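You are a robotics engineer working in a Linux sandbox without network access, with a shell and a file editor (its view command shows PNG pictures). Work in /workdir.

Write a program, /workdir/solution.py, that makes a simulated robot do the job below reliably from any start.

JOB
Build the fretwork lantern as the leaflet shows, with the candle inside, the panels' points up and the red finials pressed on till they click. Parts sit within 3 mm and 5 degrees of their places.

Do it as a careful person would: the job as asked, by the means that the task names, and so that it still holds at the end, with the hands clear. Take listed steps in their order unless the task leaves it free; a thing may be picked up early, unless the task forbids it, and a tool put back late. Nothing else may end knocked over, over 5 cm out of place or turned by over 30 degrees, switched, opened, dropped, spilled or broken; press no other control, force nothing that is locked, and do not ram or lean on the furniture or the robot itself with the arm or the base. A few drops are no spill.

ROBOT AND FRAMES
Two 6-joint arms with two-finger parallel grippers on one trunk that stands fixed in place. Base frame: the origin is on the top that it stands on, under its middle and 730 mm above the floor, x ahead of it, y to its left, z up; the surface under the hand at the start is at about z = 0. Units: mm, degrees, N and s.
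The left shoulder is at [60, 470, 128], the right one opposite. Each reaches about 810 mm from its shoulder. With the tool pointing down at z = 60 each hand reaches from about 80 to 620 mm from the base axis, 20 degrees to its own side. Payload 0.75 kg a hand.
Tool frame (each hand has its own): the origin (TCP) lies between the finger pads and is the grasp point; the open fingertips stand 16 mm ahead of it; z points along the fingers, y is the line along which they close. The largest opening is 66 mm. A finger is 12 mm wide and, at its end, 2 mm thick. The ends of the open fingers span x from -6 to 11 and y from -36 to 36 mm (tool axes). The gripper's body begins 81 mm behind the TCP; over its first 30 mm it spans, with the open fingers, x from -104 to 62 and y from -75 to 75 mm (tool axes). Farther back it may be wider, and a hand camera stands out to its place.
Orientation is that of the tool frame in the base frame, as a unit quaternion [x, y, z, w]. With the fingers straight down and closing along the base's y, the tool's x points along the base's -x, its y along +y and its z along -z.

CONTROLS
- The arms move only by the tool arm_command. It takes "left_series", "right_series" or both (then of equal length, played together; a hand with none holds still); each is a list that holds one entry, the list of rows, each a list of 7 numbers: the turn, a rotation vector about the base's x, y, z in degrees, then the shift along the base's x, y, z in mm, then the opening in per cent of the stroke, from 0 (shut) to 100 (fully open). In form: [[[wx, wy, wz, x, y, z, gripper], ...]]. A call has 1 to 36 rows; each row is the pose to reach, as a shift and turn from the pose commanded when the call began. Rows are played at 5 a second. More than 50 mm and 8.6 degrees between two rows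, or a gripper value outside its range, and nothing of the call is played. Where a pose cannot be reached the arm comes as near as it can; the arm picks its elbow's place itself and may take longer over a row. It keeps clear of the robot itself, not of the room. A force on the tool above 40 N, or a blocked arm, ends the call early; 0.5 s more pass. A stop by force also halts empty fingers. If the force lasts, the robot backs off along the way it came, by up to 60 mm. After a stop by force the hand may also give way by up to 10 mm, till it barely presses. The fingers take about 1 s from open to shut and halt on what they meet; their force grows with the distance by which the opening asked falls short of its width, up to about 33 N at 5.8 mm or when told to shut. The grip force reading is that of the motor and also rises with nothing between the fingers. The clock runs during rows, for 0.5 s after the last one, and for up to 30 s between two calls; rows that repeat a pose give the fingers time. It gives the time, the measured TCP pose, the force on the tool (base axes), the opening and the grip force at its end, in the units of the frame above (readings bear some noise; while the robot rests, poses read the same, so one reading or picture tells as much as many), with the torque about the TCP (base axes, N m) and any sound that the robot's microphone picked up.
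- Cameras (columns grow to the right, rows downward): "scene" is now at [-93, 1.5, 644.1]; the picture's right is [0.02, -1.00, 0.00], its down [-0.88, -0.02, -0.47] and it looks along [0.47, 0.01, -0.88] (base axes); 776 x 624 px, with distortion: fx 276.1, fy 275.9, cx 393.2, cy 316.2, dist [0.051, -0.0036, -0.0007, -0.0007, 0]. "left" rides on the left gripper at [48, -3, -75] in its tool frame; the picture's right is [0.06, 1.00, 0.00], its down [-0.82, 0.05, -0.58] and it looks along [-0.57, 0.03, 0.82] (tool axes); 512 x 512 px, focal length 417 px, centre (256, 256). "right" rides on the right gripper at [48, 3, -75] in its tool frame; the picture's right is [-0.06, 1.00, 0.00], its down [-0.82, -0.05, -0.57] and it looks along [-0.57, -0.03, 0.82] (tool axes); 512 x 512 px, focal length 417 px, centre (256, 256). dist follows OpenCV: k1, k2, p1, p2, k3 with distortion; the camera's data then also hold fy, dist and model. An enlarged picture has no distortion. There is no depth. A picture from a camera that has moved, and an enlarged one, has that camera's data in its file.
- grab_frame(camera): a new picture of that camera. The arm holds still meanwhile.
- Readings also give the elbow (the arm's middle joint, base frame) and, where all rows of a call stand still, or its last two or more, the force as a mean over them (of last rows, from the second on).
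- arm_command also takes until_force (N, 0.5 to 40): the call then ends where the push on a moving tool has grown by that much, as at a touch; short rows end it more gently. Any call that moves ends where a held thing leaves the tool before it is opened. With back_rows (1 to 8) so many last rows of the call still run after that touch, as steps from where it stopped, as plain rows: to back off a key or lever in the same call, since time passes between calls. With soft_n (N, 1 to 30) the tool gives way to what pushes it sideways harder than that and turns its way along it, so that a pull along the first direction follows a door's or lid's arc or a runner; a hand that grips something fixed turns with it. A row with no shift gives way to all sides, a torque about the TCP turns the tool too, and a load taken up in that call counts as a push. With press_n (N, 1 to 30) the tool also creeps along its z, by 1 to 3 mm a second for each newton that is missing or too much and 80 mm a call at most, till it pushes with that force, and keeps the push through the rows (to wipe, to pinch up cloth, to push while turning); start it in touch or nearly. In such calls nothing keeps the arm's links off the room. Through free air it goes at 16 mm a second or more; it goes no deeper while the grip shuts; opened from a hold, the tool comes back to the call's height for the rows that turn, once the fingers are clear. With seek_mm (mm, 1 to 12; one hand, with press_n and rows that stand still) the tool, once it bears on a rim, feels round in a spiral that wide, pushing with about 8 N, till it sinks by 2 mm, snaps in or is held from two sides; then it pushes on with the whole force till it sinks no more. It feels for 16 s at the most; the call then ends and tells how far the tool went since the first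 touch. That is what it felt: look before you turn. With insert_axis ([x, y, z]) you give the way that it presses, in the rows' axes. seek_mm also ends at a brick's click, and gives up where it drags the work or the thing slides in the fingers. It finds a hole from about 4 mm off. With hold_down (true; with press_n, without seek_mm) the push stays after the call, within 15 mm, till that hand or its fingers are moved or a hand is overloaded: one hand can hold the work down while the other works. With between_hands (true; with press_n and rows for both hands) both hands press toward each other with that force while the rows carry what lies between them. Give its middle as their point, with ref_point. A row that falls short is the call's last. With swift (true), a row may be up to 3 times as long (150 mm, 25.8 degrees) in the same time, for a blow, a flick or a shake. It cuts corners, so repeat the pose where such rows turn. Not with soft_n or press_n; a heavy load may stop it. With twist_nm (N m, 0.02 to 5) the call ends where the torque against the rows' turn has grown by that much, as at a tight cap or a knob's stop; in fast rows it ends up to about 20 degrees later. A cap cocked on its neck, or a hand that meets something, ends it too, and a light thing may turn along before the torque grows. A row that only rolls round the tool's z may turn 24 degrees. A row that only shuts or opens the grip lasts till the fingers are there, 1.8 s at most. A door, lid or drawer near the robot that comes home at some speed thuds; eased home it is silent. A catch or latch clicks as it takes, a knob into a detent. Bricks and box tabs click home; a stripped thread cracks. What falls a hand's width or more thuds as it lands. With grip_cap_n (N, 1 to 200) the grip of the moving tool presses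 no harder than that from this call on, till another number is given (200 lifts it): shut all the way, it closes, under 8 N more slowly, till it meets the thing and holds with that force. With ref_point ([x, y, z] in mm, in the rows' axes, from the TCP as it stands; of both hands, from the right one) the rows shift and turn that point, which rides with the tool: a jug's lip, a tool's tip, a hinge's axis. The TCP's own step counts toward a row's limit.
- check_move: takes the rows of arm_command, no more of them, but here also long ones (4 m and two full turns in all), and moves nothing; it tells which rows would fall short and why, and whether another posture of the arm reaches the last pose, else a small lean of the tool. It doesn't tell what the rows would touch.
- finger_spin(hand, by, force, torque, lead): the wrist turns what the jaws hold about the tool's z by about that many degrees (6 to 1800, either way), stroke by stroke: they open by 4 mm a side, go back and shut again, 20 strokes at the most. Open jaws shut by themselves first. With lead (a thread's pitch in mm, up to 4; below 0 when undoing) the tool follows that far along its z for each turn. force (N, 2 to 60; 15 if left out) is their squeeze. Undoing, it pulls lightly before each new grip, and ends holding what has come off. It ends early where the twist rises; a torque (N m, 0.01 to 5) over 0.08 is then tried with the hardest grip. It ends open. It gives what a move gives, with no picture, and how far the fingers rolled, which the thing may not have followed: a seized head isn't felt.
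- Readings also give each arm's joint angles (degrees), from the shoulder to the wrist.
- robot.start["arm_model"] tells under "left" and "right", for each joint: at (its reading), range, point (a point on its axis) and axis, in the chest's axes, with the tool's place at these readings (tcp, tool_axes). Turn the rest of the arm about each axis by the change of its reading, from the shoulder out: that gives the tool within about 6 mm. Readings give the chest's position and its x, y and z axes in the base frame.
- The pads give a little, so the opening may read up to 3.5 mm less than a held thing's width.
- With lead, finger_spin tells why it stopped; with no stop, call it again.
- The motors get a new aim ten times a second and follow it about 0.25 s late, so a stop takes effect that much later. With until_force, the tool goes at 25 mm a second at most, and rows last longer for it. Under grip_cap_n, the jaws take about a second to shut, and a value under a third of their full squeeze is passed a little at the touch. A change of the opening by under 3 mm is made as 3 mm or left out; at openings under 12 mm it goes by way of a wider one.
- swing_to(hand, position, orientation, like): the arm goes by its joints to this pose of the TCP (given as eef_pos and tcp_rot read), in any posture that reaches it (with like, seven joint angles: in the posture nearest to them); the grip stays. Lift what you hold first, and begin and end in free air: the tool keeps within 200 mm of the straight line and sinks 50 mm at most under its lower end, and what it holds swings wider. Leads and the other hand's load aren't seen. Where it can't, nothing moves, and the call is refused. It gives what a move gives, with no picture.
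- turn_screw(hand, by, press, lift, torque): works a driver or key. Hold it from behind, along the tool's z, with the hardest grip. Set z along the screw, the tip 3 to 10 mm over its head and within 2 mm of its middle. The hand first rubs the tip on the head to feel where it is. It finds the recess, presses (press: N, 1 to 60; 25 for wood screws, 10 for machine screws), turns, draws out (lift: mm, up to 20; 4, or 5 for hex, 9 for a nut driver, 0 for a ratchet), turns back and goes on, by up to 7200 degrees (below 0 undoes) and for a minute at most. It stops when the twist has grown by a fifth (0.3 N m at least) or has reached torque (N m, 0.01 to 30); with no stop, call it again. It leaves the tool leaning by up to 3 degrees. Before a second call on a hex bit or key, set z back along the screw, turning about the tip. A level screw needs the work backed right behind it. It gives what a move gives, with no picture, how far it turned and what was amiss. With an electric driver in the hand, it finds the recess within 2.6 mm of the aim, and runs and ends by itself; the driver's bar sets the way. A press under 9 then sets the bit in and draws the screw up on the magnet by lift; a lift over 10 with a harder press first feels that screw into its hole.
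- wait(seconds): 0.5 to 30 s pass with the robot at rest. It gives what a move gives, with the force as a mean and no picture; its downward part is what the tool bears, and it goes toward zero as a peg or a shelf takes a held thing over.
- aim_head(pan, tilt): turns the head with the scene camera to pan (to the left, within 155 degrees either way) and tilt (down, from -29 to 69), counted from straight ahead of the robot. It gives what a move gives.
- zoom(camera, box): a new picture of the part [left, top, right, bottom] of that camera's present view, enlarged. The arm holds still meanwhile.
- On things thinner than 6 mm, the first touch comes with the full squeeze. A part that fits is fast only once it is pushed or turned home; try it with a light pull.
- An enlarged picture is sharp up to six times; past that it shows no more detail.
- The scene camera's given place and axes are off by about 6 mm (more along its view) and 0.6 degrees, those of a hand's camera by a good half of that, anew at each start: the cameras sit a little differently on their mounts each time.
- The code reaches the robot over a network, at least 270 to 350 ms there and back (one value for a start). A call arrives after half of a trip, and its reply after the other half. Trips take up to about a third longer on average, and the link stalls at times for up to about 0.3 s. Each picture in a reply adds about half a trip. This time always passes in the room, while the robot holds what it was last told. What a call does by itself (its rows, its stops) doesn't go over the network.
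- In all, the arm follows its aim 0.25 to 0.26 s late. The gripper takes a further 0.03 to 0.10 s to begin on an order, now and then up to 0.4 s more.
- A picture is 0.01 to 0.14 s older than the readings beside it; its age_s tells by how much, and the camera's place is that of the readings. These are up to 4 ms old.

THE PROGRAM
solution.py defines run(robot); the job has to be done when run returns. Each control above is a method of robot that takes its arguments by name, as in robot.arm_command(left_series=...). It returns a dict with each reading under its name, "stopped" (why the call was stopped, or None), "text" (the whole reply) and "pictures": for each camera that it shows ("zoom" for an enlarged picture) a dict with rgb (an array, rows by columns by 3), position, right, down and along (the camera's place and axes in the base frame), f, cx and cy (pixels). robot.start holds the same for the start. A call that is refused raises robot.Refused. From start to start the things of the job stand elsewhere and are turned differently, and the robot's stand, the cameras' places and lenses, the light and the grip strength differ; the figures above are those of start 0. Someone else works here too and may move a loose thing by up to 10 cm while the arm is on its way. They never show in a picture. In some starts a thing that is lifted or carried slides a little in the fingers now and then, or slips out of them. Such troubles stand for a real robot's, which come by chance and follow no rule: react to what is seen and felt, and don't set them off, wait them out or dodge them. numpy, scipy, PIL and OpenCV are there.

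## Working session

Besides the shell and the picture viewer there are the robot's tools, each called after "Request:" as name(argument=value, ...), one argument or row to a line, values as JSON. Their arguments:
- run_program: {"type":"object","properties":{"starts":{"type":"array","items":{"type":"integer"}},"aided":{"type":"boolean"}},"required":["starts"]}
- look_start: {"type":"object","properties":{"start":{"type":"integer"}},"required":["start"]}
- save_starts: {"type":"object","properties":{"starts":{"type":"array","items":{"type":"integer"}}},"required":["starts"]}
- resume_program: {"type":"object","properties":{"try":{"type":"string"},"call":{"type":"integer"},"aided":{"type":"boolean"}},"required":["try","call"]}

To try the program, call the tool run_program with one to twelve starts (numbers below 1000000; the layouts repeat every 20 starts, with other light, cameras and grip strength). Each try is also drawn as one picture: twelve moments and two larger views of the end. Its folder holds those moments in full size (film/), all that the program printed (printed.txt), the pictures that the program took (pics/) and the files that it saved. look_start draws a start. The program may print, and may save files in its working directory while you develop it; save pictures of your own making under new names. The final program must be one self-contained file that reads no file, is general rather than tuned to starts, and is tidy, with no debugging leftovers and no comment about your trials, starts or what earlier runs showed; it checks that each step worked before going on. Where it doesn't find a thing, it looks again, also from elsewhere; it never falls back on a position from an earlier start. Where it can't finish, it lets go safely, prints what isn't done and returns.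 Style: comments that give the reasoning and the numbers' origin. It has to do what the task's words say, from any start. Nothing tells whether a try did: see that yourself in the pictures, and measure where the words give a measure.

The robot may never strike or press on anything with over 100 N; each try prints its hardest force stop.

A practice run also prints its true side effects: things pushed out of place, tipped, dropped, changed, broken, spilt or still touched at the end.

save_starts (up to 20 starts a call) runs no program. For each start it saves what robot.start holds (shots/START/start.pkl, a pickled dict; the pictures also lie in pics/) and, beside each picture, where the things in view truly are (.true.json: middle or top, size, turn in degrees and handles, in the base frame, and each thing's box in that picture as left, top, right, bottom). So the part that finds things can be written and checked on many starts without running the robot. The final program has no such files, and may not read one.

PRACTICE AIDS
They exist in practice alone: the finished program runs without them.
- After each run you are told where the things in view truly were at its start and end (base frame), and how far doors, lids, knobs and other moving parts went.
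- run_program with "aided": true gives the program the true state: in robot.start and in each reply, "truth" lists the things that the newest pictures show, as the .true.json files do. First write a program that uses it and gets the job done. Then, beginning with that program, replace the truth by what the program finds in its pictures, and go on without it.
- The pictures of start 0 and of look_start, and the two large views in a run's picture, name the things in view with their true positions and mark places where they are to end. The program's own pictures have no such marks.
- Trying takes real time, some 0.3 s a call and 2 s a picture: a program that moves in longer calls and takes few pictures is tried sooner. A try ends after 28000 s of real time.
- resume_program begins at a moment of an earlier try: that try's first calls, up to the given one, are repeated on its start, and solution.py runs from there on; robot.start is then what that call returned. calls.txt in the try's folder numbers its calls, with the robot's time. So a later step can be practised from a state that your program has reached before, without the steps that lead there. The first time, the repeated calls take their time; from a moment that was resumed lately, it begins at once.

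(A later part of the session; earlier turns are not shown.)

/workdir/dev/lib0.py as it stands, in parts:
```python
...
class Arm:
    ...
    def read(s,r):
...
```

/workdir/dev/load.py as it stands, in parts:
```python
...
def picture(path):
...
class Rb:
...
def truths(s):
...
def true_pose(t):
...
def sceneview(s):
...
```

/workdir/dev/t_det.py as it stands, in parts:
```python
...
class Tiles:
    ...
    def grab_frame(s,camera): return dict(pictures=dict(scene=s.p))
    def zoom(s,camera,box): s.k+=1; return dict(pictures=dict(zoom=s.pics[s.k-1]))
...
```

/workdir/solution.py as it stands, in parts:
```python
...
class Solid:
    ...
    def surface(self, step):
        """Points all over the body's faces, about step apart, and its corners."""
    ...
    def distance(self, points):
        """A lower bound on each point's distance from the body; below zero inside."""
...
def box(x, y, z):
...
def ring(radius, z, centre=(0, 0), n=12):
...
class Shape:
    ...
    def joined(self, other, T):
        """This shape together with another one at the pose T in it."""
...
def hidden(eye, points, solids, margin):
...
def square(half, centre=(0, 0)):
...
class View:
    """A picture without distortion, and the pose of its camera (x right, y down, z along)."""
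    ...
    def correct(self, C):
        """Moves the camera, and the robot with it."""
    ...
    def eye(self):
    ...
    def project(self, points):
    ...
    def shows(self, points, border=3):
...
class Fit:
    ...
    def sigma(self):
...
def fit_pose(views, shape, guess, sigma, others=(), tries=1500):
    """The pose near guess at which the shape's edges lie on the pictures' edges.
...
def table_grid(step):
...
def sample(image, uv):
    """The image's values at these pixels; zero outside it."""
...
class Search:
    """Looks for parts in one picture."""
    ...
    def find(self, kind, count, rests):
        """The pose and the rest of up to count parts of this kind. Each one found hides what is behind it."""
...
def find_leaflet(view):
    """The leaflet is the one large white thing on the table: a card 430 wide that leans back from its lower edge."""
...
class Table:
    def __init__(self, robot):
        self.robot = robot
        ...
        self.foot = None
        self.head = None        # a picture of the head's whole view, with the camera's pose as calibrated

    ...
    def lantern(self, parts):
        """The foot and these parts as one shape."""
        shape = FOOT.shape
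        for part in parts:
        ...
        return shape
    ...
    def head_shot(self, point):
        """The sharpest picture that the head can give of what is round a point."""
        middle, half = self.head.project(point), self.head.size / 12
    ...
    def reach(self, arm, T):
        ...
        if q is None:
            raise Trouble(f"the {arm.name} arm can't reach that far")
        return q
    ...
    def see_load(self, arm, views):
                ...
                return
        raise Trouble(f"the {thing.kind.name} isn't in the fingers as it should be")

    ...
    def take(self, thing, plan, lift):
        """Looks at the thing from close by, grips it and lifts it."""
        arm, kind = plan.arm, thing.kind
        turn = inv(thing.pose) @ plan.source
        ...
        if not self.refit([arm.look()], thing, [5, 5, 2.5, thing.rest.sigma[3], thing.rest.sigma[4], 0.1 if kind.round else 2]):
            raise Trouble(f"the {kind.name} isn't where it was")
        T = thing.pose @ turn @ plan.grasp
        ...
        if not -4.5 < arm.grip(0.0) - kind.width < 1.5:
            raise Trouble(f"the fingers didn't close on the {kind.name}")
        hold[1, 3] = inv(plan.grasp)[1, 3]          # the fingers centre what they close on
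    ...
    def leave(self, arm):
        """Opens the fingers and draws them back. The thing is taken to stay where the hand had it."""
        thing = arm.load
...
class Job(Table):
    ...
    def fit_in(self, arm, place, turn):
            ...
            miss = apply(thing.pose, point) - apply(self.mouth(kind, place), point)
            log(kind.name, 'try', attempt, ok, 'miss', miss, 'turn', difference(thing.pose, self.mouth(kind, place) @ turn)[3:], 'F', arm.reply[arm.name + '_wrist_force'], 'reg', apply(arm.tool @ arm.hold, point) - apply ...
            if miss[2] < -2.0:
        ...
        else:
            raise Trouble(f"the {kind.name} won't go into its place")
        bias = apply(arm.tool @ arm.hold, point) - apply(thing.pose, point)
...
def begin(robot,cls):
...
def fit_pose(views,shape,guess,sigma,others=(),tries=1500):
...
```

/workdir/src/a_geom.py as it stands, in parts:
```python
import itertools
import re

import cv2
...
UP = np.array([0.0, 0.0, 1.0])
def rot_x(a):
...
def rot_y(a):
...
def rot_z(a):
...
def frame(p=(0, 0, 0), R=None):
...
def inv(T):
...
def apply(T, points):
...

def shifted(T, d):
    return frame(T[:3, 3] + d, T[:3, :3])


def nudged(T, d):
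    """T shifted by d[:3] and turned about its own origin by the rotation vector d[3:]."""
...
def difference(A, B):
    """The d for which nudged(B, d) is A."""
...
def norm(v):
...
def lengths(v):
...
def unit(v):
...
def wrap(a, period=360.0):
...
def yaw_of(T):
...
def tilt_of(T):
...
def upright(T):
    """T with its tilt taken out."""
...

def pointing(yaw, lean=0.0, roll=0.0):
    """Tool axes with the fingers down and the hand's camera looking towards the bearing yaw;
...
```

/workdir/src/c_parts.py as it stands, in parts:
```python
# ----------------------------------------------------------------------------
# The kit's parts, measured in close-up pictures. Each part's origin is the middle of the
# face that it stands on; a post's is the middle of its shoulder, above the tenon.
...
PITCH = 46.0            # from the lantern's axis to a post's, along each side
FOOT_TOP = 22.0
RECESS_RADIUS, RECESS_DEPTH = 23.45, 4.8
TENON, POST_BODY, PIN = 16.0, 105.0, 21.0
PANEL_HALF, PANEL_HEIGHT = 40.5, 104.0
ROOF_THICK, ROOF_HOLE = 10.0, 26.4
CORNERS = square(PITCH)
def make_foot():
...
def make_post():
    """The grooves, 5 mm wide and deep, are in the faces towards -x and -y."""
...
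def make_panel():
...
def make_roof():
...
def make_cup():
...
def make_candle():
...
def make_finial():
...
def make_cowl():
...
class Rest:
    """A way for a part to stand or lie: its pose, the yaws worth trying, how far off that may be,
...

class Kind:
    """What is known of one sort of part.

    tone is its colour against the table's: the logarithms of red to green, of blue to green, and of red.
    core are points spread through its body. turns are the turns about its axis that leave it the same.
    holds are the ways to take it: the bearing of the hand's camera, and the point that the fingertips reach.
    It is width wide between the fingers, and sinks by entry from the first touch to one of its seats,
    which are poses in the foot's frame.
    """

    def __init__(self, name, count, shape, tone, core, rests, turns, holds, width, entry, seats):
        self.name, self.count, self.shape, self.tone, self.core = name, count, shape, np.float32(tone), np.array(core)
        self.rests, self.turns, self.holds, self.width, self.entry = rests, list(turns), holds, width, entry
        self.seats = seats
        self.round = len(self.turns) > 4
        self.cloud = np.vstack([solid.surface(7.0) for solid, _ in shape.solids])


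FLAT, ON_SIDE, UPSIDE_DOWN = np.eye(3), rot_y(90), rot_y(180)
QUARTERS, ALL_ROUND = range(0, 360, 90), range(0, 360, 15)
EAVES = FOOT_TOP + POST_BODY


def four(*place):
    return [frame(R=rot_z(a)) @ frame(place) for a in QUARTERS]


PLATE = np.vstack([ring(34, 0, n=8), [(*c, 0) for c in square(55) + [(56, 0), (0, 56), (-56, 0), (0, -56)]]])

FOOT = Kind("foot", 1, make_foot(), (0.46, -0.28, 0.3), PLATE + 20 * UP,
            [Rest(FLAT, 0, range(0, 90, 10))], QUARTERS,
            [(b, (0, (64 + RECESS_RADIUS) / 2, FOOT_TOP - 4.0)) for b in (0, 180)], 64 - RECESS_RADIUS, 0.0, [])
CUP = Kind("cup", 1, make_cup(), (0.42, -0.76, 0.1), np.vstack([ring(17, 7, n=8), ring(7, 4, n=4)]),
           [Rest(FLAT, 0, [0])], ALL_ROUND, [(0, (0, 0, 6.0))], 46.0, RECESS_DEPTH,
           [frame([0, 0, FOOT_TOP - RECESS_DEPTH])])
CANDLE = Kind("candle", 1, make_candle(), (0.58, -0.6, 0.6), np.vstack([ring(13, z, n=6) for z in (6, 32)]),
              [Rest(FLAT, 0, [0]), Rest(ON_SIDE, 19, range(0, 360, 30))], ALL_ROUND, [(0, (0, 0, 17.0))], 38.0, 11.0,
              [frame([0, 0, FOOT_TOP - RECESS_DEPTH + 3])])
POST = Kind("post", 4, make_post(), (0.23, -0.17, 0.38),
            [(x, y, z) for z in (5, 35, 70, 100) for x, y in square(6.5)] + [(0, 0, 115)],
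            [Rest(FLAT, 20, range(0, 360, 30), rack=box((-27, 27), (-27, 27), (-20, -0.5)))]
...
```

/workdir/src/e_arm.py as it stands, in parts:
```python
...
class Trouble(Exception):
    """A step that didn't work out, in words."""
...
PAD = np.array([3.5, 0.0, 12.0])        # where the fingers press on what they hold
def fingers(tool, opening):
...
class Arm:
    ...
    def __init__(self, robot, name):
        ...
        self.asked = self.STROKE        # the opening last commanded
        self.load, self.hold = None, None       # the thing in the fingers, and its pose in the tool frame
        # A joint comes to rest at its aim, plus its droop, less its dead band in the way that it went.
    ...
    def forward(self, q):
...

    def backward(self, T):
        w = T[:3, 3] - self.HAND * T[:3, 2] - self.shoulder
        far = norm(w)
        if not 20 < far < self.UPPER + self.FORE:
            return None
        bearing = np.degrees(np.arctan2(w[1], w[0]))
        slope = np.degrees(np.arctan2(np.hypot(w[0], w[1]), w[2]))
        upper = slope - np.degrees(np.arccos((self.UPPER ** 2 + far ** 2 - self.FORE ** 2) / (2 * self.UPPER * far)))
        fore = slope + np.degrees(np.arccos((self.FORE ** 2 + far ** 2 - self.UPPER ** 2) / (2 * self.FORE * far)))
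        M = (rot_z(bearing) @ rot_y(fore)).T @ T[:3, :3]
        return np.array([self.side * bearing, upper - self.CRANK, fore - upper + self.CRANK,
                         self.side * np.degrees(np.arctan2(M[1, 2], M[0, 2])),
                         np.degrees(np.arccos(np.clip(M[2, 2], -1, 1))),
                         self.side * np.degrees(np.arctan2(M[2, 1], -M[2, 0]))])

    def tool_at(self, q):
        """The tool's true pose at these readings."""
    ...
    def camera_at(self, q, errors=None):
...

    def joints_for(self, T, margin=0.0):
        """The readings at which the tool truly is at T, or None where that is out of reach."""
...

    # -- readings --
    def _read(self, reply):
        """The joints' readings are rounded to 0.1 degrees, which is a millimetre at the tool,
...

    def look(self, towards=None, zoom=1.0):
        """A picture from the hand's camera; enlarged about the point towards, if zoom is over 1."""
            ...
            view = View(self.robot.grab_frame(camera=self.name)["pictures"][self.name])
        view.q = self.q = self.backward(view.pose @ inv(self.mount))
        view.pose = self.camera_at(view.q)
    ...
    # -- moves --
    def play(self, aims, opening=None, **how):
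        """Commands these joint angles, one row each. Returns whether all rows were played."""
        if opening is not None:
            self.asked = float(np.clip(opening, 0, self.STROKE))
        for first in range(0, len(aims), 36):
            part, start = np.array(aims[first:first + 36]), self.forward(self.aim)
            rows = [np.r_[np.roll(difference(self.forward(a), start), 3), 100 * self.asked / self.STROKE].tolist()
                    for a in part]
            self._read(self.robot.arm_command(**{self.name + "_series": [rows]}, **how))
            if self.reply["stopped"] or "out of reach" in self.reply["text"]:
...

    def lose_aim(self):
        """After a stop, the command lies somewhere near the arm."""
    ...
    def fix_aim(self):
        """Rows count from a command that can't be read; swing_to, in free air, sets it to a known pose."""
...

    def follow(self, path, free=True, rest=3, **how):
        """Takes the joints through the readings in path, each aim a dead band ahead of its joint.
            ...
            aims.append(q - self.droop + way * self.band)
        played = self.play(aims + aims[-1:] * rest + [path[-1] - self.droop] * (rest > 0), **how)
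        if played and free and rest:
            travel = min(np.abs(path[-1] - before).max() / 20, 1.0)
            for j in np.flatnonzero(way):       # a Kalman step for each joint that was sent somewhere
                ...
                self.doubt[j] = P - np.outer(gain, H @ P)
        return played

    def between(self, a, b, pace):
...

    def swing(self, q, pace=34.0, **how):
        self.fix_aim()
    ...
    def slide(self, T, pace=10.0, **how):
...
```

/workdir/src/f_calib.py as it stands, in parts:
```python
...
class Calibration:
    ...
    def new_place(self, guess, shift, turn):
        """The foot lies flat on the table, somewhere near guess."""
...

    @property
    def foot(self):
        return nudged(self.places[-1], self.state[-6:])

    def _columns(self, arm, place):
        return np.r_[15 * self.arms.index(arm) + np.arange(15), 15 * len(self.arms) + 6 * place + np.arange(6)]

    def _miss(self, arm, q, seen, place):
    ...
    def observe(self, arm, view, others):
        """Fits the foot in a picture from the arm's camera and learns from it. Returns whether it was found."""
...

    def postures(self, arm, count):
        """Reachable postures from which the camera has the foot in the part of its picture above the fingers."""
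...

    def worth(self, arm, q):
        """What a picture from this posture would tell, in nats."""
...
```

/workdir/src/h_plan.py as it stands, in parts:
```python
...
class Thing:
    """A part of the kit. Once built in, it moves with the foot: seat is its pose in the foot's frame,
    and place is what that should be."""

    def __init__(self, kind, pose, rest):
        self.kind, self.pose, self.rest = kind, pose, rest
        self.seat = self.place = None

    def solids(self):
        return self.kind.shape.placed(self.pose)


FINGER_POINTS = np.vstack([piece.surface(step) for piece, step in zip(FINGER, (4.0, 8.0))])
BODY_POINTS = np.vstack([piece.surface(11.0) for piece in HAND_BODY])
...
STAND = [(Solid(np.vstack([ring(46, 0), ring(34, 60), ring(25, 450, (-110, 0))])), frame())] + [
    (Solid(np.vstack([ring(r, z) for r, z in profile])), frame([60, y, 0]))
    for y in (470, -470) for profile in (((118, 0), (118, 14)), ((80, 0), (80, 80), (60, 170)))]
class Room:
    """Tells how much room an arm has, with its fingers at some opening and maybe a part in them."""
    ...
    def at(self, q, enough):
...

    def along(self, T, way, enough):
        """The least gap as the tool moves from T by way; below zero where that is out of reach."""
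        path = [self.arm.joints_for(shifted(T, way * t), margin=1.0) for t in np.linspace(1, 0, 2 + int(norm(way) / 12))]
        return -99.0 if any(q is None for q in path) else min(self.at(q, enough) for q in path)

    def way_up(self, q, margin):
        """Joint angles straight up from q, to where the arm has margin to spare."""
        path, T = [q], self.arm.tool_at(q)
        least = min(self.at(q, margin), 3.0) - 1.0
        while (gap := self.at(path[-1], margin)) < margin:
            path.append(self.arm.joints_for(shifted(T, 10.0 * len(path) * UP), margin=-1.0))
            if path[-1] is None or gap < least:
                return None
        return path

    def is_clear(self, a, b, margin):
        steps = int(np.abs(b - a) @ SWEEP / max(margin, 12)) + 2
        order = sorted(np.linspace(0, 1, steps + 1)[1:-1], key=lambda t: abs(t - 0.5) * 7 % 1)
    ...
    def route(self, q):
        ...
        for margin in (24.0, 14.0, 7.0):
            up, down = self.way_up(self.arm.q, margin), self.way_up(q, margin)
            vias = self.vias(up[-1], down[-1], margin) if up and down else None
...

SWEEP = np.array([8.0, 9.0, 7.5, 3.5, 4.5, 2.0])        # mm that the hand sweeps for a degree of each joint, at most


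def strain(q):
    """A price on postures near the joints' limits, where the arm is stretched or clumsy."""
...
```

```bash
cd /workdir && cp -r src /tmp/src_ctx3 && python3 - <<'E'
p='src/a_geom.py'; s=open(p).read()
s=s.replace('''def shifted(T, d):
    return frame(T[:3, 3] + d, T[:3, :3])
''','''def shifted(T, d):
    T = np.array(T)
    T[..., :3, 3] += d
    return T
''')
s=s.replace('''def pointing(''','''def apart(A, B):
    """How far two poses are from each other over the table."""
    return norm(A[:2, 3] - B[:2, 3])


def pointing(''')
s=s.replace("import re\n","")
open(p,'w').write(s)

p='src/e_arm.py'; s=open(p).read()
old=s[s.index('    def backward('):s.index('    def tool_at(')]
s=s.replace(old,'''    def backward(self, T):
        """The true joint angles for a tool pose, or for many; not numbers where the arm is too short."""
        x, y, z = np.moveaxis(T[..., :3, 3] - self.HAND * T[..., :3, 2] - self.shoulder, -1, 0)
        bearing, slope, far = np.arctan2(y, x), np.arctan2(np.hypot(x, y), z), np.sqrt(x * x + y * y + z * z)
        with np.errstate(invalid="ignore"):
            upper = slope - np.arccos((self.UPPER ** 2 + far ** 2 - self.FORE ** 2) / (2 * self.UPPER * far))
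            fore = slope + np.arccos((self.FORE ** 2 + far ** 2 - self.UPPER ** 2) / (2 * self.FORE * far))
        x, y, z = np.moveaxis(T[..., :3, :3], (-2, -1), (0, 1))         # the tool's axes, turned into the forearm's
        x, y = np.cos(bearing) * x + np.sin(bearing) * y, np.cos(bearing) * y - np.sin(bearing) * x
        x, z = np.cos(fore) * x - np.sin(fore) * z, np.sin(fore) * x + np.cos(fore) * z
        q = [self.side * bearing, upper, fore - upper, self.side * np.arctan2(y[2], x[2]),
             np.arccos(np.clip(z[2], -1, 1)), self.side * np.arctan2(z[1], -z[0])]
        return np.degrees(np.stack(q, axis=-1)) + (0, -self.CRANK, self.CRANK, 0, 0, 0)

''')
old=s[s.index('    def joints_for('):s.index('    @property\n    def tool(self)')]
s=s.replace(old,'''    def readings(self, T):
        """The readings at which the tool truly is at T."""
        return self.backward(shifted(T, -self.errors[12:])) - self.errors[:6]

    def allows(self, q, margin):
        return ((q > self.LOW + margin) & (q < self.HIGH - margin)).all(axis=-1)

    def joints_for(self, T, margin=0.0):
        q = self.readings(T)
        return q if self.allows(q, margin) else None

''')
old=s[s.index('            self._read(self.robot.arm_command('):s.index('    def lose_aim(')]
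s=s.replace(old,'''            try:
                self._read(self.robot.arm_command(**{self.name + "_series": [rows]}))
            except self.robot.Refused as refusal:
                self.lose_aim()
                raise Trouble(f"the {self.name} arm refused a move: {refusal}") from None
            self.aim = part[-1].copy()
            self.snapped |= "heard:" in self.reply["text"] and "snap" in self.reply["text"]
            if self.reply["stopped"] or "out of reach" in self.reply["text"]:
                self.lose_aim()
                raise Trouble(f"the {self.name} arm was stopped: {self.reply['stopped'] or 'out of reach'}")

''')
s=s.replace('''    def play(self, aims, opening=None, **how):
        """Commands these joint angles, one row each. Returns whether all rows were played."""
        if opening is not None:
            self.asked = float(np.clip(opening, 0, self.STROKE))
''','''    def play(self, aims):
        """Commands these joint angles, one row each."""
''')
s=s.replace("def follow(self, path, free=True, rest=3, **how):","def follow(self, path, free=True):")
s=s.replace('''        played = self.play(aims + aims[-1:] * rest + [path[-1] - self.droop] * (rest > 0), **how)
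        if played and free and rest:
''','''        self.play(aims + aims[-1:] * 3 + [path[-1] - self.droop])
        if free:
''').replace("        return played\n","")
old=s[s.index('    def swing(self'):]
s=s.replace(old,'''    def slide(self, T, pace, free=True):
        """Moves the tool along the straight line to T, at pace mm a row."""
        start = self.tool
        d = difference(T, start)
        n = int(max(1, np.ceil(norm(d[:3]) / pace), np.ceil(norm(d[3:]) / 5)))
        path = self.readings(np.array([nudged(start, d * k / n) for k in range(1, n + 1)]))
        if not self.allows(path, -1.0).all():
            raise Trouble(f"the {self.name} arm can't reach that far")
        self.follow(path, free)

    def settle(self, T, point, within, tries):
        """Brings the tool to T in small steps, till the given point of it (tool frame) is that near."""
        for _ in range(tries):
            log('      settle', apply(self.tool, point) - apply(T, point), difference(self.tool, T)[3:], self.q - self.readings(T))  # dev
            if norm(apply(self.tool, point) - apply(T, point)) < within and norm(difference(self.tool, T)[3:]) < 0.6:
                return
            self.slide(T, pace=5.0)

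    def relax(self):
        """Takes the command back to where the arm is, so that it no longer presses."""
        self.play([self.q - self.droop] * 2)

    def grip(self, opening):
        self.asked = opening
        self.relax()
''')
s=s.replace('''        self.load, self.hold = None, None ''','''        self.snapped = False            # whether a snap has been heard
        self.load, self.hold = None, None ''')
s=s.replace("rows = [np.r_[np.roll(difference(self.forward(a), start), 3), 100 * self.asked / self.STROKE].tolist()\n                    for a in part]",
 "share = min(100 * self.asked / self.STROKE, 100.0)\n            rows = [np.r_[np.roll(difference(self.forward(a), start), 3), share].tolist() for a in part]")
old=s[s.index('    def look(self'):s.index('        view.q = self.q')]
s=s.replace(old,'''    def look(self):
        view = View(self.robot.grab_frame(camera=self.name)["pictures"][self.name])
''')
s=s.replace('''    def solids(self):
        """The hand and the forearm''','''    @property
    def carried(self):
        """The pose of the thing in the fingers."""
        return self.tool @ self.hold

    def solids(self):
        """The hand and the forearm''')
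open(p,'w').write(s)

p='src/h_plan.py'; s=open(p).read()
old=s[s.index('def strain(q):'):]
s=s.replace(old,'''def strain(arm, poses, rise):
    """A price on tool poses near the joints' limits, where the arm is stretched or clumsy,
    at the pose itself and rise above it."""
    prices = []
    for h in (0, rise):
        q = arm.readings(shifted(poses, h * UP))
        waist, _, elbow, roll, bend, spin = np.moveaxis(q, -1, 0)
        over = np.stack([waist - 68, 48 - elbow, abs(roll) - 80, 30 - bend, bend - 112, abs(spin) - 140], axis=-1)
        price = np.maximum(over, 0) ** 2 @ (1 / 12 / np.array([6, 14, 50, 12, 10, 25])) + (roll / 150) ** 2 + (spin / 250) ** 2
        prices.append(np.where(arm.allows(q, 2.0), price, np.inf))
    return np.maximum(*prices)


def grasps(kind):
    """The tool's poses in a part's frame, each with a price on its lean.
    A leaning fingertip is raised so that its corner goes no lower."""
    for lean, (bearing, point) in itertools.product(LEANS, kind.holds):
        if abs(lean) <= kind.lean:
            R, a = pointing(bearing, lean), np.radians(lean)
            yield frame(np.add(point, (4.0 * np.cos(a) + 5.5 * abs(np.sin(a))) * UP) - R @ PAD, R), (lean / 22) ** 2


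def turned(kind, poses):
    """For each pose, all those in which the part looks the same."""
    return np.array(poses)[:, None] @ np.array([frame(R=rot_z(a)) for a in kind.turns])


def handling(arms, kind, poses, rise):
    """The price of having a part at each of these poses, for every arm and grasp, whatever stands round it.
    The prices at both ends of a move add up to the move's."""
    poses = turned(kind, poses)
    return np.array([strain(arm, poses @ grasp, rise).min(axis=1) + price / 2
                     for arm in arms for grasp, price in grasps(kind)]).T


def best_station(room, kind, poses, grasp, rise, limit):
    """Of a part's poses, the one at which this grasp comes cheapest, and its price.
    The hand must have room to move along its fingers, and straight up by rise."""
    poses = turned(kind, poses).reshape(-1, 4, 4)
    prices, best = strain(room.arm, poses @ grasp, rise), (limit, None)
    for k in np.argsort(prices):
        if prices[k] >= best[0]:
            break
        T = poses[k] @ grasp
        gap = room.at(room.arm.readings(T), 8.0)
        if gap > 0.3:
            gap = min(room.along(T, -BACK_OFF * T[:3, 2], 8.0), room.along(T, rise * UP, 8.0))
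        if gap > 0.3 and prices[k] + (8.0 - gap) / 3 < best[0]:
            best = (prices[k] + (8.0 - gap) / 3, poses[k])
    return best


class Plan:
    """Which arm takes a thing, the tool's pose in the thing's frame, and the thing's pose before and after."""

    def __init__(self, thing, arm, grasp, source, goal, cost):
        self.thing, self.arm, self.grasp, self.source, self.goal, self.cost = thing, arm, grasp, source, goal, cost


def make_plan(arms, solids, thing, lift, goals, rise):
    """The cheapest way to take a thing, lift it, and lower it from rise to one of goals; None if there is none."""
    kind, best = thing.kind, Plan(thing, None, None, None, None, 99.0)
    rooms = [Room(arm, solids, kind.opening) for arm in arms]
    for (grasp, price), room in itertools.product(grasps(kind), rooms):
        there, goal = best_station(room, kind, goals, grasp, rise, best.cost - price)
        if goal is not None:
            here, source = best_station(room, kind, [thing.pose], grasp, lift, best.cost - price - there)
            if source is not None:
                best = Plan(thing, room.arm, grasp, source, goal, price + here + there)
    return best if best.arm else None
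''')
s=s.replace('''SWEEP = np.array([8.0, 9.0, 7.5, 3.5, 4.5, 2.0])        # mm that the hand sweeps for a degree of each joint, at most


''','')
s=s.replace('''FINGER_POINTS =''','''LEANS = (0, 10, -10, 20, -20, 30, -30, 38, -38, 45, -45, 51, 56)
BACK_OFF = 45.0         # the hand looks at a part from this far back, and leaves it that way
SWEEP = np.array([8.0, 9.0, 7.5, 3.5, 4.5, 2.0])        # mm that the hand sweeps for a degree of each joint, at most
FINGER_POINTS =''')
old=s[s.index('    def along(self'):s.index('    def is_clear(')]
s=s.replace(old,'''    def along(self, T, way, enough):
        """The least gap as the tool moves from T by way; below zero where that is out of reach."""
        path = self.arm.readings(np.array([shifted(T, way * t) for t in np.linspace(1, 0, 2 + int(norm(way) / 12))]))
        return min(self.at(q, enough) for q in path) if self.arm.allows(path, 1.0).all() else -99.0

    def way_out(self, q, margin):
        """Joint angles from q to where the arm has margin to spare: straight up, or else back along the fingers."""
        T, least = self.arm.tool_at(q), min(self.at(q, margin), 3.0) - 1.0
        for way in (UP, -T[:3, 2], unit(UP + unit(self.arm.shoulder - T[:3, 3]))):
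            path = [q]
            while path[-1] is not None and least <= (gap := self.at(path[-1], margin)) < margin:
                path.append(self.arm.joints_for(shifted(T, 10.0 * len(path) * way), margin=-1.0))
            if path[-1] is not None and gap >= margin:
                return path
        return None

''')
s=s.replace("self.way_up(","self.way_out(")
open(p,'w').write(s)

p='src/c_parts.py'; s=open(p).read()
old=s[s.index('class Kind:'):]
s=s.replace(old,'''class Kind:
    """What is known of one sort of part.

    tone is its colour against the table's: the logarithms of red to green, of blue to green, and of red.
    core are points spread through its body. rests begin with the one that the kit is laid out in.
    turns are the turns about its axis that leave it the same.
    holds are the ways to take it: the bearing of the hand's camera, and the point that the fingertips reach;
    the fingers may lean by lean at the most, and it is width wide between them.
    seats are its places in the foot's frame. Its tips come to them first, entry before it is home.
    """

    def __init__(self, name, shape, tone, core, rests, turns, holds, width, seats, entry, tips=((0, 0, 0),), lean=60):
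        self.name, self.shape, self.tone, self.core = name, shape, np.float32(tone), np.array(core)
        self.rests, self.turns, self.holds, self.width, self.lean = rests, list(turns), holds, width, lean
        self.seats, self.entry, self.tips = seats, entry, np.array(tips, float)
        self.count, self.round = len(seats), len(self.turns) > 4
        self.opening = width + 14.0         # the fingers pass 7 mm from it on either side
        self.cloud = np.vstack([solid.surface(7.0) for solid, _ in shape.solids])
        self.radius = lengths(self.cloud[:, :2]).max()
        self.standing = next((rest for rest in rests if not rest.rack and tilt_of(rest.pose) == 0), None)


FLAT, ON_SIDE = np.eye(3), rot_y(90)
QUARTERS, ALL_ROUND = range(0, 360, 90), range(0, 360, 15)
EAVES = FOOT_TOP + POST_BODY
PLATE = np.vstack([ring(34, 0, n=8), [(*c, 0) for c in square(55) + [(56, 0), (0, 56), (-56, 0), (0, -56)]]])


def four(*place):
    return [frame(R=rot_z(a)) @ frame(place) for a in QUARTERS]


# The foot and the roof are wider than the fingers open, so they are pinched between their edge and their hole.
FOOT = Kind("foot", make_foot(), (0.46, -0.28, 0.3), PLATE + 20 * UP,
            rests=[Rest(FLAT, 0, range(0, 90, 10))], turns=QUARTERS,
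            holds=[(b, (0, (64 + RECESS_RADIUS) / 2, FOOT_TOP - 4.0)) for b in (0, 180)], width=64 - RECESS_RADIUS,
            seats=[frame()], entry=0.0, lean=30)
CUP = Kind("cup", make_cup(), (0.42, -0.76, 0.1), np.vstack([ring(17, 7, n=8), ring(7, 4, n=4)]),
           rests=[Rest(FLAT, 0, [0])], turns=ALL_ROUND, holds=[(0, (0, 0, 6.0))], width=46.0,
           seats=[frame([0, 0, FOOT_TOP - RECESS_DEPTH])], entry=RECESS_DEPTH)
CANDLE = Kind("candle", make_candle(), (0.58, -0.6, 0.6), np.vstack([ring(13, z, n=6) for z in (6, 32)]),
              rests=[Rest(FLAT, 0, [0]), Rest(ON_SIDE, 19, range(0, 360, 30))], turns=ALL_ROUND,
              holds=[(0, (0, 0, 17.0))], width=38.0, seats=[frame([0, 0, FOOT_TOP - RECESS_DEPTH + 3])], entry=11.0)
POST = Kind("post", make_post(), (0.23, -0.17, 0.38),
            [(x, y, z) for z in (5, 35, 70, 100) for x, y in square(6.5)] + [(0, 0, 115)],
            rests=[Rest(FLAT, 20, range(0, 360, 30), rack=box((-27, 27), (-27, 27), (-20, -0.5)))]
            + [Rest(ON_SIDE @ rot_z(a), 10, range(0, 360, 15)) for a in QUARTERS],
            turns=[0], holds=[(b, (0, 0, 76.0)) for b in QUARTERS], width=20.0,
            seats=four(PITCH, PITCH, FOOT_TOP), entry=TENON, tips=[(0, 0, -TENON)])
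# A panel stands in its rack with the point of its fretwork up, and is held beside that point, where it is solid.
PANEL = Kind("panel", make_panel(), (0.4, -0.29, -0.4), [(x, 0, z) for x in (-35, 0, 35) for z in (25, 50, 75, 99)],
             rests=[Rest(FLAT, 4, range(0, 180, 12), tilt=2.0, rack=box((-51, 51), (-28, 28), (-4, 16))),
                    Rest(rot_x(90), 2, range(0, 360, 12))],
             turns=(0, 180), holds=[(0, (-15, 0, z)) for z in (72.0, 60.0)], width=4.0,
             seats=four(0, PITCH, FOOT_TOP), entry=POST_BODY, tips=[(-PANEL_HALF, 0, 0), (PANEL_HALF, 0, 0)])
ROOF = Kind("roof", make_roof(), (0.46, -0.28, 0.3), PLATE + 8 * UP,
            rests=[Rest(FLAT, 12, range(0, 90, 10), tilt=2.0, rack=box((-50, 50), (-50, 50), (-12, -0.5))),
                   Rest(FLAT, 0, range(0, 90, 10), tilt=4.0)],
            turns=QUARTERS, holds=[(b, (0, (62 + ROOF_HOLE) / 2, 1.5)) for b in (0, 180)], width=62 - ROOF_HOLE,
            seats=[frame([0, 0, EAVES])], entry=PIN, tips=[(*c, 0) for c in CORNERS], lean=30)
FINIAL = Kind("finial", make_finial(), (1.2, 0.17, 0.35), np.vstack([ring(6, z, n=4) for z in (6, 17)]),
              rests=[Rest(FLAT, 0, [0]), Rest(ON_SIDE, 11, range(0, 360, 30))], turns=ALL_ROUND,
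              holds=[(0, (0, 0, 7.0))], width=22.0, seats=four(PITCH, PITCH, EAVES + ROOF_THICK), entry=PIN - ROOF_THICK)
COWL = Kind("cowl", make_cowl(), (0.35, -0.62, 0.1), np.vstack([ring(24, 10, n=8), ring(13, 17, n=4), [(0, 0, 30)]]),
            rests=[Rest(FLAT, 0, [0])], turns=ALL_ROUND, holds=[(0, (0, 0, 24.0))], width=15.0,
            seats=[frame([0, 0, EAVES + ROOF_THICK - 7])], entry=7.0)
KIT = (FOOT, CUP, CANDLE, POST, PANEL, ROOF, FINIAL, COWL)      # in the leaflet's order
''')
open(p,'w').write(s)

p='src/f_calib.py'; s=open(p).read()
old=s[s.index('    def postures('):s.index('    def worth(')]
s=s.replace(old,'')
open(p,'w').write(s)
p='src/e_arm.py'; s=open(p).read()
s=s.replace('''    # -- readings --''','''    def viewpoints(self, points, near, far, rng):
        """Random postures from which the camera has one of the points in its picture, above the fingers."""
        poses = []
        for point in rng.choice(points, 1200):
            R = pointing(rng.uniform(-180, 180), rng.uniform(-25, 45), rng.uniform(-25, 25))
            sight = unit([rng.uniform(-0.15, 0.15), -0.3, 1.0]) * rng.uniform(near, far)
            poses.append(frame(point - R @ apply(self.mount, sight), R))
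        q = self.readings(np.array(poses))
        return q[self.allows(q, 3.0)]

    # -- readings --''')
open(p,'w').write(s)
E
cat > src/i_cell.py <<'E'


# ----------------------------------------------------------------------------
# The work table: what stands on it, and the moves that every step is made of.
# ----------------------------------------------------------------------------
class Table:
    def __init__(self, robot):
        self.robot = robot
        self.rng = np.random.default_rng(0)
        self.arms = [Arm(robot, "left"), Arm(robot, "right")]
        self.calibration = Calibration(self.arms)
        self.things, self.leaflet, self.racks = [], [], []
        self.foot = None
        robot.aim_head(pan=0, tilt=62)          # from here on the head stays still, so that it can be calibrated
        self.head = View(robot.grab_frame(camera="scene")["pictures"]["scene"])

    # -- what is where --
    def solids(self, but=()):
        """All that stands on the table."""
        but = [*but, *(arm.load for arm in self.arms)]
        return STAND + self.leaflet + self.racks + [s for thing in self.things if thing not in but for s in thing.solids()]

    def loose(self, kind=None):
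        return [thing for thing in self.things if kind in (None, thing.kind) and thing.seat is None]

    def built(self, kind=None):
        return [thing for thing in self.things if kind in (None, thing.kind) and thing.seat is not None]

    def lacking(self, kind):
        return kind.count - sum(thing.kind is kind for thing in self.things)

    def lantern(self, parts):
        """The foot and these parts as one shape."""
        shape = FOOT.shape
        for part in parts:
            shape = shape.joined(part.kind.shape, part.seat)
        return shape

    def put(self, thing, pose):
        thing.pose = pose
        if thing is self.foot:
            for part in self.built():
                part.pose = pose @ part.seat

    def fit(self, views, thing, guesses, sigma):
        others = self.solids(but=[thing]) + [s for arm in self.arms if arm.load not in (None, thing) for s in arm.load.solids()]
        tries = 700 if sigma[0] < 3 else 2500
        return max((fit_pose(views, thing.kind.shape, guess, sigma, others, tries) for guess in guesses), key=lambda f: f.merit)

    # -- the head's view --
    def head_shot(self, point):
        """The sharpest picture that the head can give of what is round a point."""
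        half = self.head.size / 12
        middle = np.clip(self.head.project(point), half, self.head.size - half)
        view = View(self.robot.zoom(camera="scene", box=np.r_[middle - half, middle + half].tolist())["pictures"]["zoom"])
        view.pose, view.screens = self.head.pose, [s for arm in self.arms for s in arm.solids()]
        return view

    def search(self, view, everywhere):
        """Looks in a picture for the parts that are lacking: as the kit is laid out, or in any rest."""
        held = [arm.load for arm in self.arms]
        search = Search(view, self.leaflet + [s for thing in self.things if thing not in held for s in thing.solids()])
        for kind in (POST, PANEL, FOOT, ROOF, COWL, CUP, CANDLE, FINIAL):       # the tall ones hide the others
            for pose, rest in search.find(kind, self.lacking(kind), kind.rests if everywhere else kind.rests[:1]):
                self.things.append(Thing(kind, pose, rest))
                self.racks += [(rest.rack, upright(pose))] if rest.rack else []
                log('   found', kind.name, kind.rests.index(rest), brief(pose))  # dev
        self.foot = next(iter(self.loose(FOOT)), None)

    def overview(self):
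        self.use(None)
        view = overview(self.robot)
        view.pose, view.screens = self.head.pose, [s for arm in self.arms for s in arm.solids()]
        return view

    def survey(self):
        """Finds the leaflet and the kit as it is laid out, with its racks."""
        view = self.overview()
        self.things, self.racks = [self.foot] if self.foot else [], []
        self.leaflet = find_leaflet(view)
        self.search(view, everywhere=False)

    def locate(self):
        """Makes sure that everything is where it was, and looks for what isn't."""
        view = self.overview()
        self.follow_lantern(view)
        for thing in self.loose():
            if thing is not self.foot and thing not in [arm.load for arm in self.arms]:
                fit = self.fit([view], thing, [thing.pose], np.multiply(thing.rest.sigma, (0.7, 0.7, 0.3, 1, 1, 0.4)))
                if fit.support < 0.7 and fit.count > 15:
                    log('   gone', thing.kind.name, brief(thing.pose), fit.support, fit.count)  # dev
                    self.things.remove(thing)
                elif apart(fit.pose, thing.pose) > 3:
                    thing.pose = fit.pose
        self.search(view, everywhere=True)

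    def follow_lantern(self, view):
        """Finds the lantern again, though it may have been moved by 10 cm and turned."""
        if self.foot is None or self.foot in [arm.load for arm in self.arms]:
            return
        parts, here = self.built(), self.foot.pose
        shape, others = self.lantern(parts), self.solids(but=[self.foot] + parts)
        fit = fit_pose([view], shape, here, [3, 3, 0.3, 0.1, 0.1, 2], others)
        if fit.support < 0.65:
            search = Search(view, [])
            likeness = [(kind, search.likeness(kind)) for kind in {FOOT} | {part.kind for part in parts}]
            core = {kind: np.vstack([apply(part.seat, kind.core) for part in parts if part.kind is kind] or [kind.core])
                    for kind, _ in likeness}
            guesses = [nudged(here, [x, y, 0, 0, 0, a]) for x in range(-120, 121, 8) for y in range(-120, 121, 8)
                       for a in range(-40, 45, 10)]
            guesses.sort(key=lambda T: -sum(sample(image, view.project(apply(T, core[kind]))).sum() for kind, image in likeness))
            fit = max((fit_pose([view], shape, T, [5, 5, 0.3, 0.1, 0.1, 5], [], tries=700) for T in guesses[:12]),
                      key=lambda fit: fit.merit)
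        if fit.support < 0.55:
            raise Trouble("the lantern's foot is not to be seen")
        if apart(fit.pose, here) > 2 or abs(difference(fit.pose, here)[5]) > 1:
            log('   lantern moved', difference(fit.pose, here))  # dev
            self.put(self.foot, upright(shifted(fit.pose, -fit.pose[2, 3] * UP)))

    def hunt(self, kind):
        """Looks for a lacking part with the hands' cameras, first where the head can't see."""
        points = table_grid(25.0).reshape(-1, 3) + 10 * UP
        points = points[(points[:, 0] < 520) & (np.abs(points[:, 1]) < 420)]
        solids, wanted = self.solids(), self.lacking(kind)
        worth = 1.0 + 12 * hidden(self.head.eye, points, solids + [s for arm in self.arms for s in arm.solids()], 8.0)
        for arm in [self.arms[0]] * 4 + [self.arms[1]] * 4:
            if self.lacking(kind) < wanted:
                return
            self.use(arm)
            room, view, best = self.room(arm), View(self.robot.start["pictures"][arm.name]), None
            for q in arm.viewpoints(points, 330, 450, self.rng)[:80]:
                view.pose = arm.camera_at(q)
                seen = view.shows(points, 25) & (view.project(points)[:, 1] < 300) & (lengths(points - view.eye) < 550)
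                seen[seen] = ~hidden(view.eye, points[seen], solids, 5.0)
                if (best is None or worth @ seen > worth @ best[1]) and room.at(q, 45.0) >= 45.0:
                    best = (q, seen)
            if best:
                self.go(arm, best[0], Arm.STROKE)
                worth[best[1]] *= 0.1
                self.search(arm.look(), everywhere=True)

    # -- moves --
    def room(self, arm):
        others = [s for other in self.arms if other is not arm for s in other.solids()]
        return Room(arm, self.solids() + others, max(arm.opening, arm.asked), arm.load and arm.load.kind, arm.hold)

    def go(self, arm, q, opening=None):
        if q is None:
            raise Trouble(f"the {arm.name} arm can't reach that far")
        arm.fix_aim()
        arm.asked = arm.asked if opening is None else opening
        arm.follow(self.room(arm).route(q))

    def use(self, arm):
        """Parks every other arm beside its own base, where it is out of the way and of the head's view."""
        for other in self.arms:
            q = other.joints_for(frame([250, -430 * other.side, 260], pointing(0)))
            if other is not arm and np.abs(q - other.q).max() > 8:
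                self.go(other, q)

    # -- calibration --
    def calibrate(self, arm):
        """Looks at the foot from one posture after another, each the most telling, till none tells much."""
        cal, misses = self.calibration, 0
        for _ in range(10):
            room, solids = self.room(arm), self.solids(but=[self.foot])
            marks = apply(cal.foot, [(*c, FOOT_TOP) for c in CORNERS + square(62)])
            choice = [q for q in arm.viewpoints([apply(cal.foot, FOOT_TOP * UP)], 230, 360, self.rng)[:70]
                      if hidden(arm.camera_at(q)[:3, 3], marks, solids, 3.0).sum() < 2 and room.at(q, 45.0) >= 45.0][:35]
            q = max(choice, key=lambda q: cal.worth(arm, q) - np.abs(q - arm.q).max() / 150, default=None)
            if q is None or cal.worth(arm, q) < 1.0:
                return
            self.use(arm)
            self.go(arm, q)
            misses = 0 if cal.observe(arm, arm.look(), solids) else misses + 1
            if misses > 1:
                raise Trouble("the foot isn't where it was")
            self.put(self.foot, cal.foot)

    def calibrate_all(self):
        """First the arms; then the head's camera, good to 6 mm and 0.6 degrees, is made to agree with them."""
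        vague = not self.calibration.sights
        self.calibration.new_place(upright(shifted(self.foot.pose, -self.foot.pose[2, 3] * UP)), 8 if vague else 3, 1.5)
        for arm in sorted(self.arms, key=lambda arm: apart(arm.tool, self.foot.pose)):
            self.calibrate(arm)
        self.use(None)
        view, J = self.head_shot(self.foot.pose[:3, 3]), np.eye(6)
        J[:3, 3:] = np.radians(np.cross(np.eye(3), self.foot.pose[:3, 3] - view.eye)).T
        spread = J @ np.diag(np.multiply([5, 5, 7, 0.5, 0.5, 0.5], 1.0 if vague else 0.4)) ** 2 @ J.T
        fit = fit_pose([view], FOOT.shape, self.foot.pose, spread, self.solids(but=[self.foot]), tries=5000)
        if fit.support < 0.65:
            raise Trouble("the foot isn't where it was")
        self.head.correct(self.foot.pose @ inv(fit.pose))
        log('calibrated', brief(self.foot.pose), difference(fit.pose, self.foot.pose), [sum(s[0] is arm for s in self.calibration.sights) for arm in self.arms], *[arm.errors for arm in self.arms])  # dev

    @property
    def ready(self):
        """The arms that have seen enough of the foot to be trusted."""
        return [arm for arm in self.arms if sum(sight[0] is arm for sight in self.calibration.sights) >= 3]

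    # -- taking and leaving --
    def see_load(self, arm, views, sigma):
        """Finds how the hand holds its part, which may have slid. The first picture is the hand's own."""
        thing, tool = arm.load, views[0].tool
        fit = self.fit(views, thing, [tool @ arm.hold], [sigma] * 6)
        for wider in (3.0, 8.0):
            if fit.support < (0.85 if wider < 5 else 0.7):
                other = self.fit(views, thing, [tool @ arm.hold], [wider] * 6)
                fit = other if other.support > fit.support + 0.08 else fit
        if fit.support < 0.6:
            raise Trouble(f"the {thing.kind.name} isn't in the fingers as it should be")
        if norm(difference(inv(tool) @ fit.pose, arm.hold)) > 2.5: log('   SLID', difference(inv(tool) @ fit.pose, arm.hold))  # dev
        thing.pose, arm.hold = fit.pose, inv(tool) @ fit.pose

    def vantage(self, arm, T):
        """The nearest posture back along the fingers from T at which the hand has 12 mm to spare."""
        room = self.room(arm)
        for back, up in itertools.product(np.arange(BACK_OFF, 140, 10), (0, 15)):
            q = arm.joints_for(shifted(T, up * UP - back * T[:3, 2]))
            if q is not None and room.at(q, 12.0) >= 12.0:
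                return q
        return arm.joints_for(shifted(T, -BACK_OFF * T[:3, 2]))

    def take(self, plan, lift):
        """Looks at the thing from close by, grips it and lifts it.
        Returns False, with the thing's pose put right, if that isn't what the plan counted on."""
        arm, thing, kind = plan.arm, plan.thing, plan.thing.kind
        before, turn = thing.pose, inv(thing.pose) @ plan.source
        self.use(arm)
        self.go(arm, self.vantage(arm, plan.source @ plan.grasp), kind.opening)
        # Only from close by is it sure which way a post's grooves face.
        guesses = [before @ frame(R=rot_z(a)) for a in (QUARTERS if kind is POST else [0])]
        fit = self.fit([arm.look()], thing, guesses, [4, 4, 2, *thing.rest.sigma[3:5], min(thing.rest.sigma[5], 3)])
        if fit.support < 0.7:
            self.things.remove(thing)
            raise Trouble(f"the {kind.name} isn't where it was")
        thing.pose = fit.pose
        log('   seen', round(fit.support, 2), difference(fit.pose, before))  # dev
        if apart(fit.pose, before) > 5 or norm(difference(fit.pose, before)[3:]) > 8:
            return False
        T = thing.pose @ turn @ plan.grasp
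        arm.slide(shifted(T, -25 * T[:3, 2]), pace=8)
        arm.slide(T, pace=6)
        if norm(difference(arm.tool, T)[:3]) > 6:
            raise Trouble(f"the fingers can't get round the {kind.name}")
        arm.settle(T, PAD, within=1.0, tries=2)
        hold = inv(arm.tool) @ thing.pose @ turn
        hold[1, 3] = inv(plan.grasp)[1, 3]          # the fingers centre what they close on
        arm.grip(0.0)
        if not max(kind.width - 4.5, 1.2) < arm.opening < kind.width + 1.5:        # the pads give by up to 3.5 mm
            raise Trouble(f"the fingers didn't close on the {kind.name}")
        arm.load, arm.hold, thing.home = thing, hold, thing.pose @ turn
        arm.slide(shifted(arm.tool, lift * UP), pace=4, free=False)
        self.see_load(arm, [arm.look()], 1.5)
        log('   hold', difference(arm.hold, inv(plan.grasp)), arm.opening)  # dev
        return True

    def leave(self, arm):
        """Opens the fingers and draws them back. The thing is taken to stay where the hand had it."""
        thing = arm.load
        thing.pose, arm.load, arm.hold = arm.carried, None, None
        arm.grip(thing.kind.opening)
        arm.slide(shifted(arm.tool, -BACK_OFF * arm.tool[:3, 2]), pace=8, free=False)

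    def set_down(self, arm, goal):
        """Stands the held thing on the table, and looks that it stays there."""
        thing = arm.load
        self.go(arm, arm.joints_for(shifted(goal, 12 * UP) @ inv(arm.hold)))
        self.see_load(arm, [arm.look()], 0.5)
        for push in (2.0, 6.0):
            arm.slide(shifted(goal, -push * UP) @ inv(arm.hold), pace=3, free=False)
            if arm.carried[2, 3] < 1.2:
                break
        self.leave(arm)
        thing.rest = thing.kind.standing
        fit = self.fit([arm.look()], thing, [upright(thing.pose)], [2, 2, 1, 0.5, 0.5, min(thing.rest.sigma[5], 2)])
        log('   set down', round(fit.support, 2), difference(fit.pose, goal))  # dev
        if fit.support < 0.7:
            raise Trouble(f"the {thing.kind.name} didn't stay where it was put")
        thing.pose = fit.pose
E
cat > src/j_job.py <<'E'


# ----------------------------------------------------------------------------
# The job.
# ----------------------------------------------------------------------------
class Job(Table):
    GUIDES = {CANDLE: CUP, PANEL: POST, ROOF: POST, FINIAL: ROOF, COWL: ROOF}       # what each kind goes into
    RELAY = 4.0         # the price of setting a part down and taking it anew
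    ELBOW_ROOM = 135.0  # loose parts nearer to the lantern's axis can't be taken once it stands

    def __init__(self, robot):
        super().__init__(robot)
        self.site = None

    # -- where to build --
    @staticmethod
    def rise(kind):
        """How far above its seat a part is clear of the lantern."""
        return kind.entry + (PIN if kind is PANEL else 0) + 10

    def lift(self, thing):
        if thing is not self.foot and apart(thing.pose, self.foot.pose) < FOOT.radius and thing.pose[2, 3] > 12:
            return self.rise(thing.kind)
        return 28 if thing.rest.rack else 12

    @staticmethod
    def gaps(points, solids):
        """The room round each of these points."""
        flat = points.reshape(-1, 3)
        return np.min([solid.distance(apply(inv(T), flat)) for solid, T in solids], axis=0).reshape(points.shape[:-1])

    def choose_site(self):
        """The place for the foot at which the arms can best bring every part to its seat."""
        sites = [frame([x, y, 0], rot_z(a)) for x in range(130, 350, 15) for y in range(-150, 200, 15) for a in range(0, 90, 15)]
        sites = np.array([self.foot.pose] + sites)
        small = [thing for thing in self.loose() if thing.kind.round]
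        rim = np.array([(x, y, 10, 1) for x in range(-64, 65, 16) for y in range(-64, 65, 16)])
        room = self.gaps((rim @ sites.transpose(0, 2, 1))[..., :3], self.solids(but=small + [self.foot])).min(axis=1)
        room[0] = 30.0
        sites, price = sites[room > 8], np.maximum(25 - room[room > 8], 0) / 10
        price[1:] += self.RELAY / 2
        for thing in small:
            price += self.RELAY / 2 * np.array([self.in_the_way(thing, site) for site in sites])
        for kind in (POST, PANEL, ROOF, FINIAL, COWL, CUP):
            sources = [handling(self.arms, kind, [thing.pose], self.lift(thing))[0] for thing in self.loose(kind)]
            for seat in kind.seats if sources else []:
                there = handling(self.arms, kind, sites @ seat, self.rise(kind))
                relayed = there.min(axis=1) + (self.RELAY / 2 if kind.standing else np.inf)
                direct = [(there + here - here.min()).min(axis=1) if np.isfinite(here.min()) else relayed for here in sources]
                price += np.minimum(direct, relayed).mean(axis=0) * (1.0 if kind.standing is None else 0.5)
            sites, price = (k[np.argsort(price)[:300]] for k in (sites, price))
        # The head should see every panel's face, not its edge.
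        sight = np.degrees(np.arctan2(*(sites[:, :2, 3] - self.head.eye[:2]).T[::-1]))
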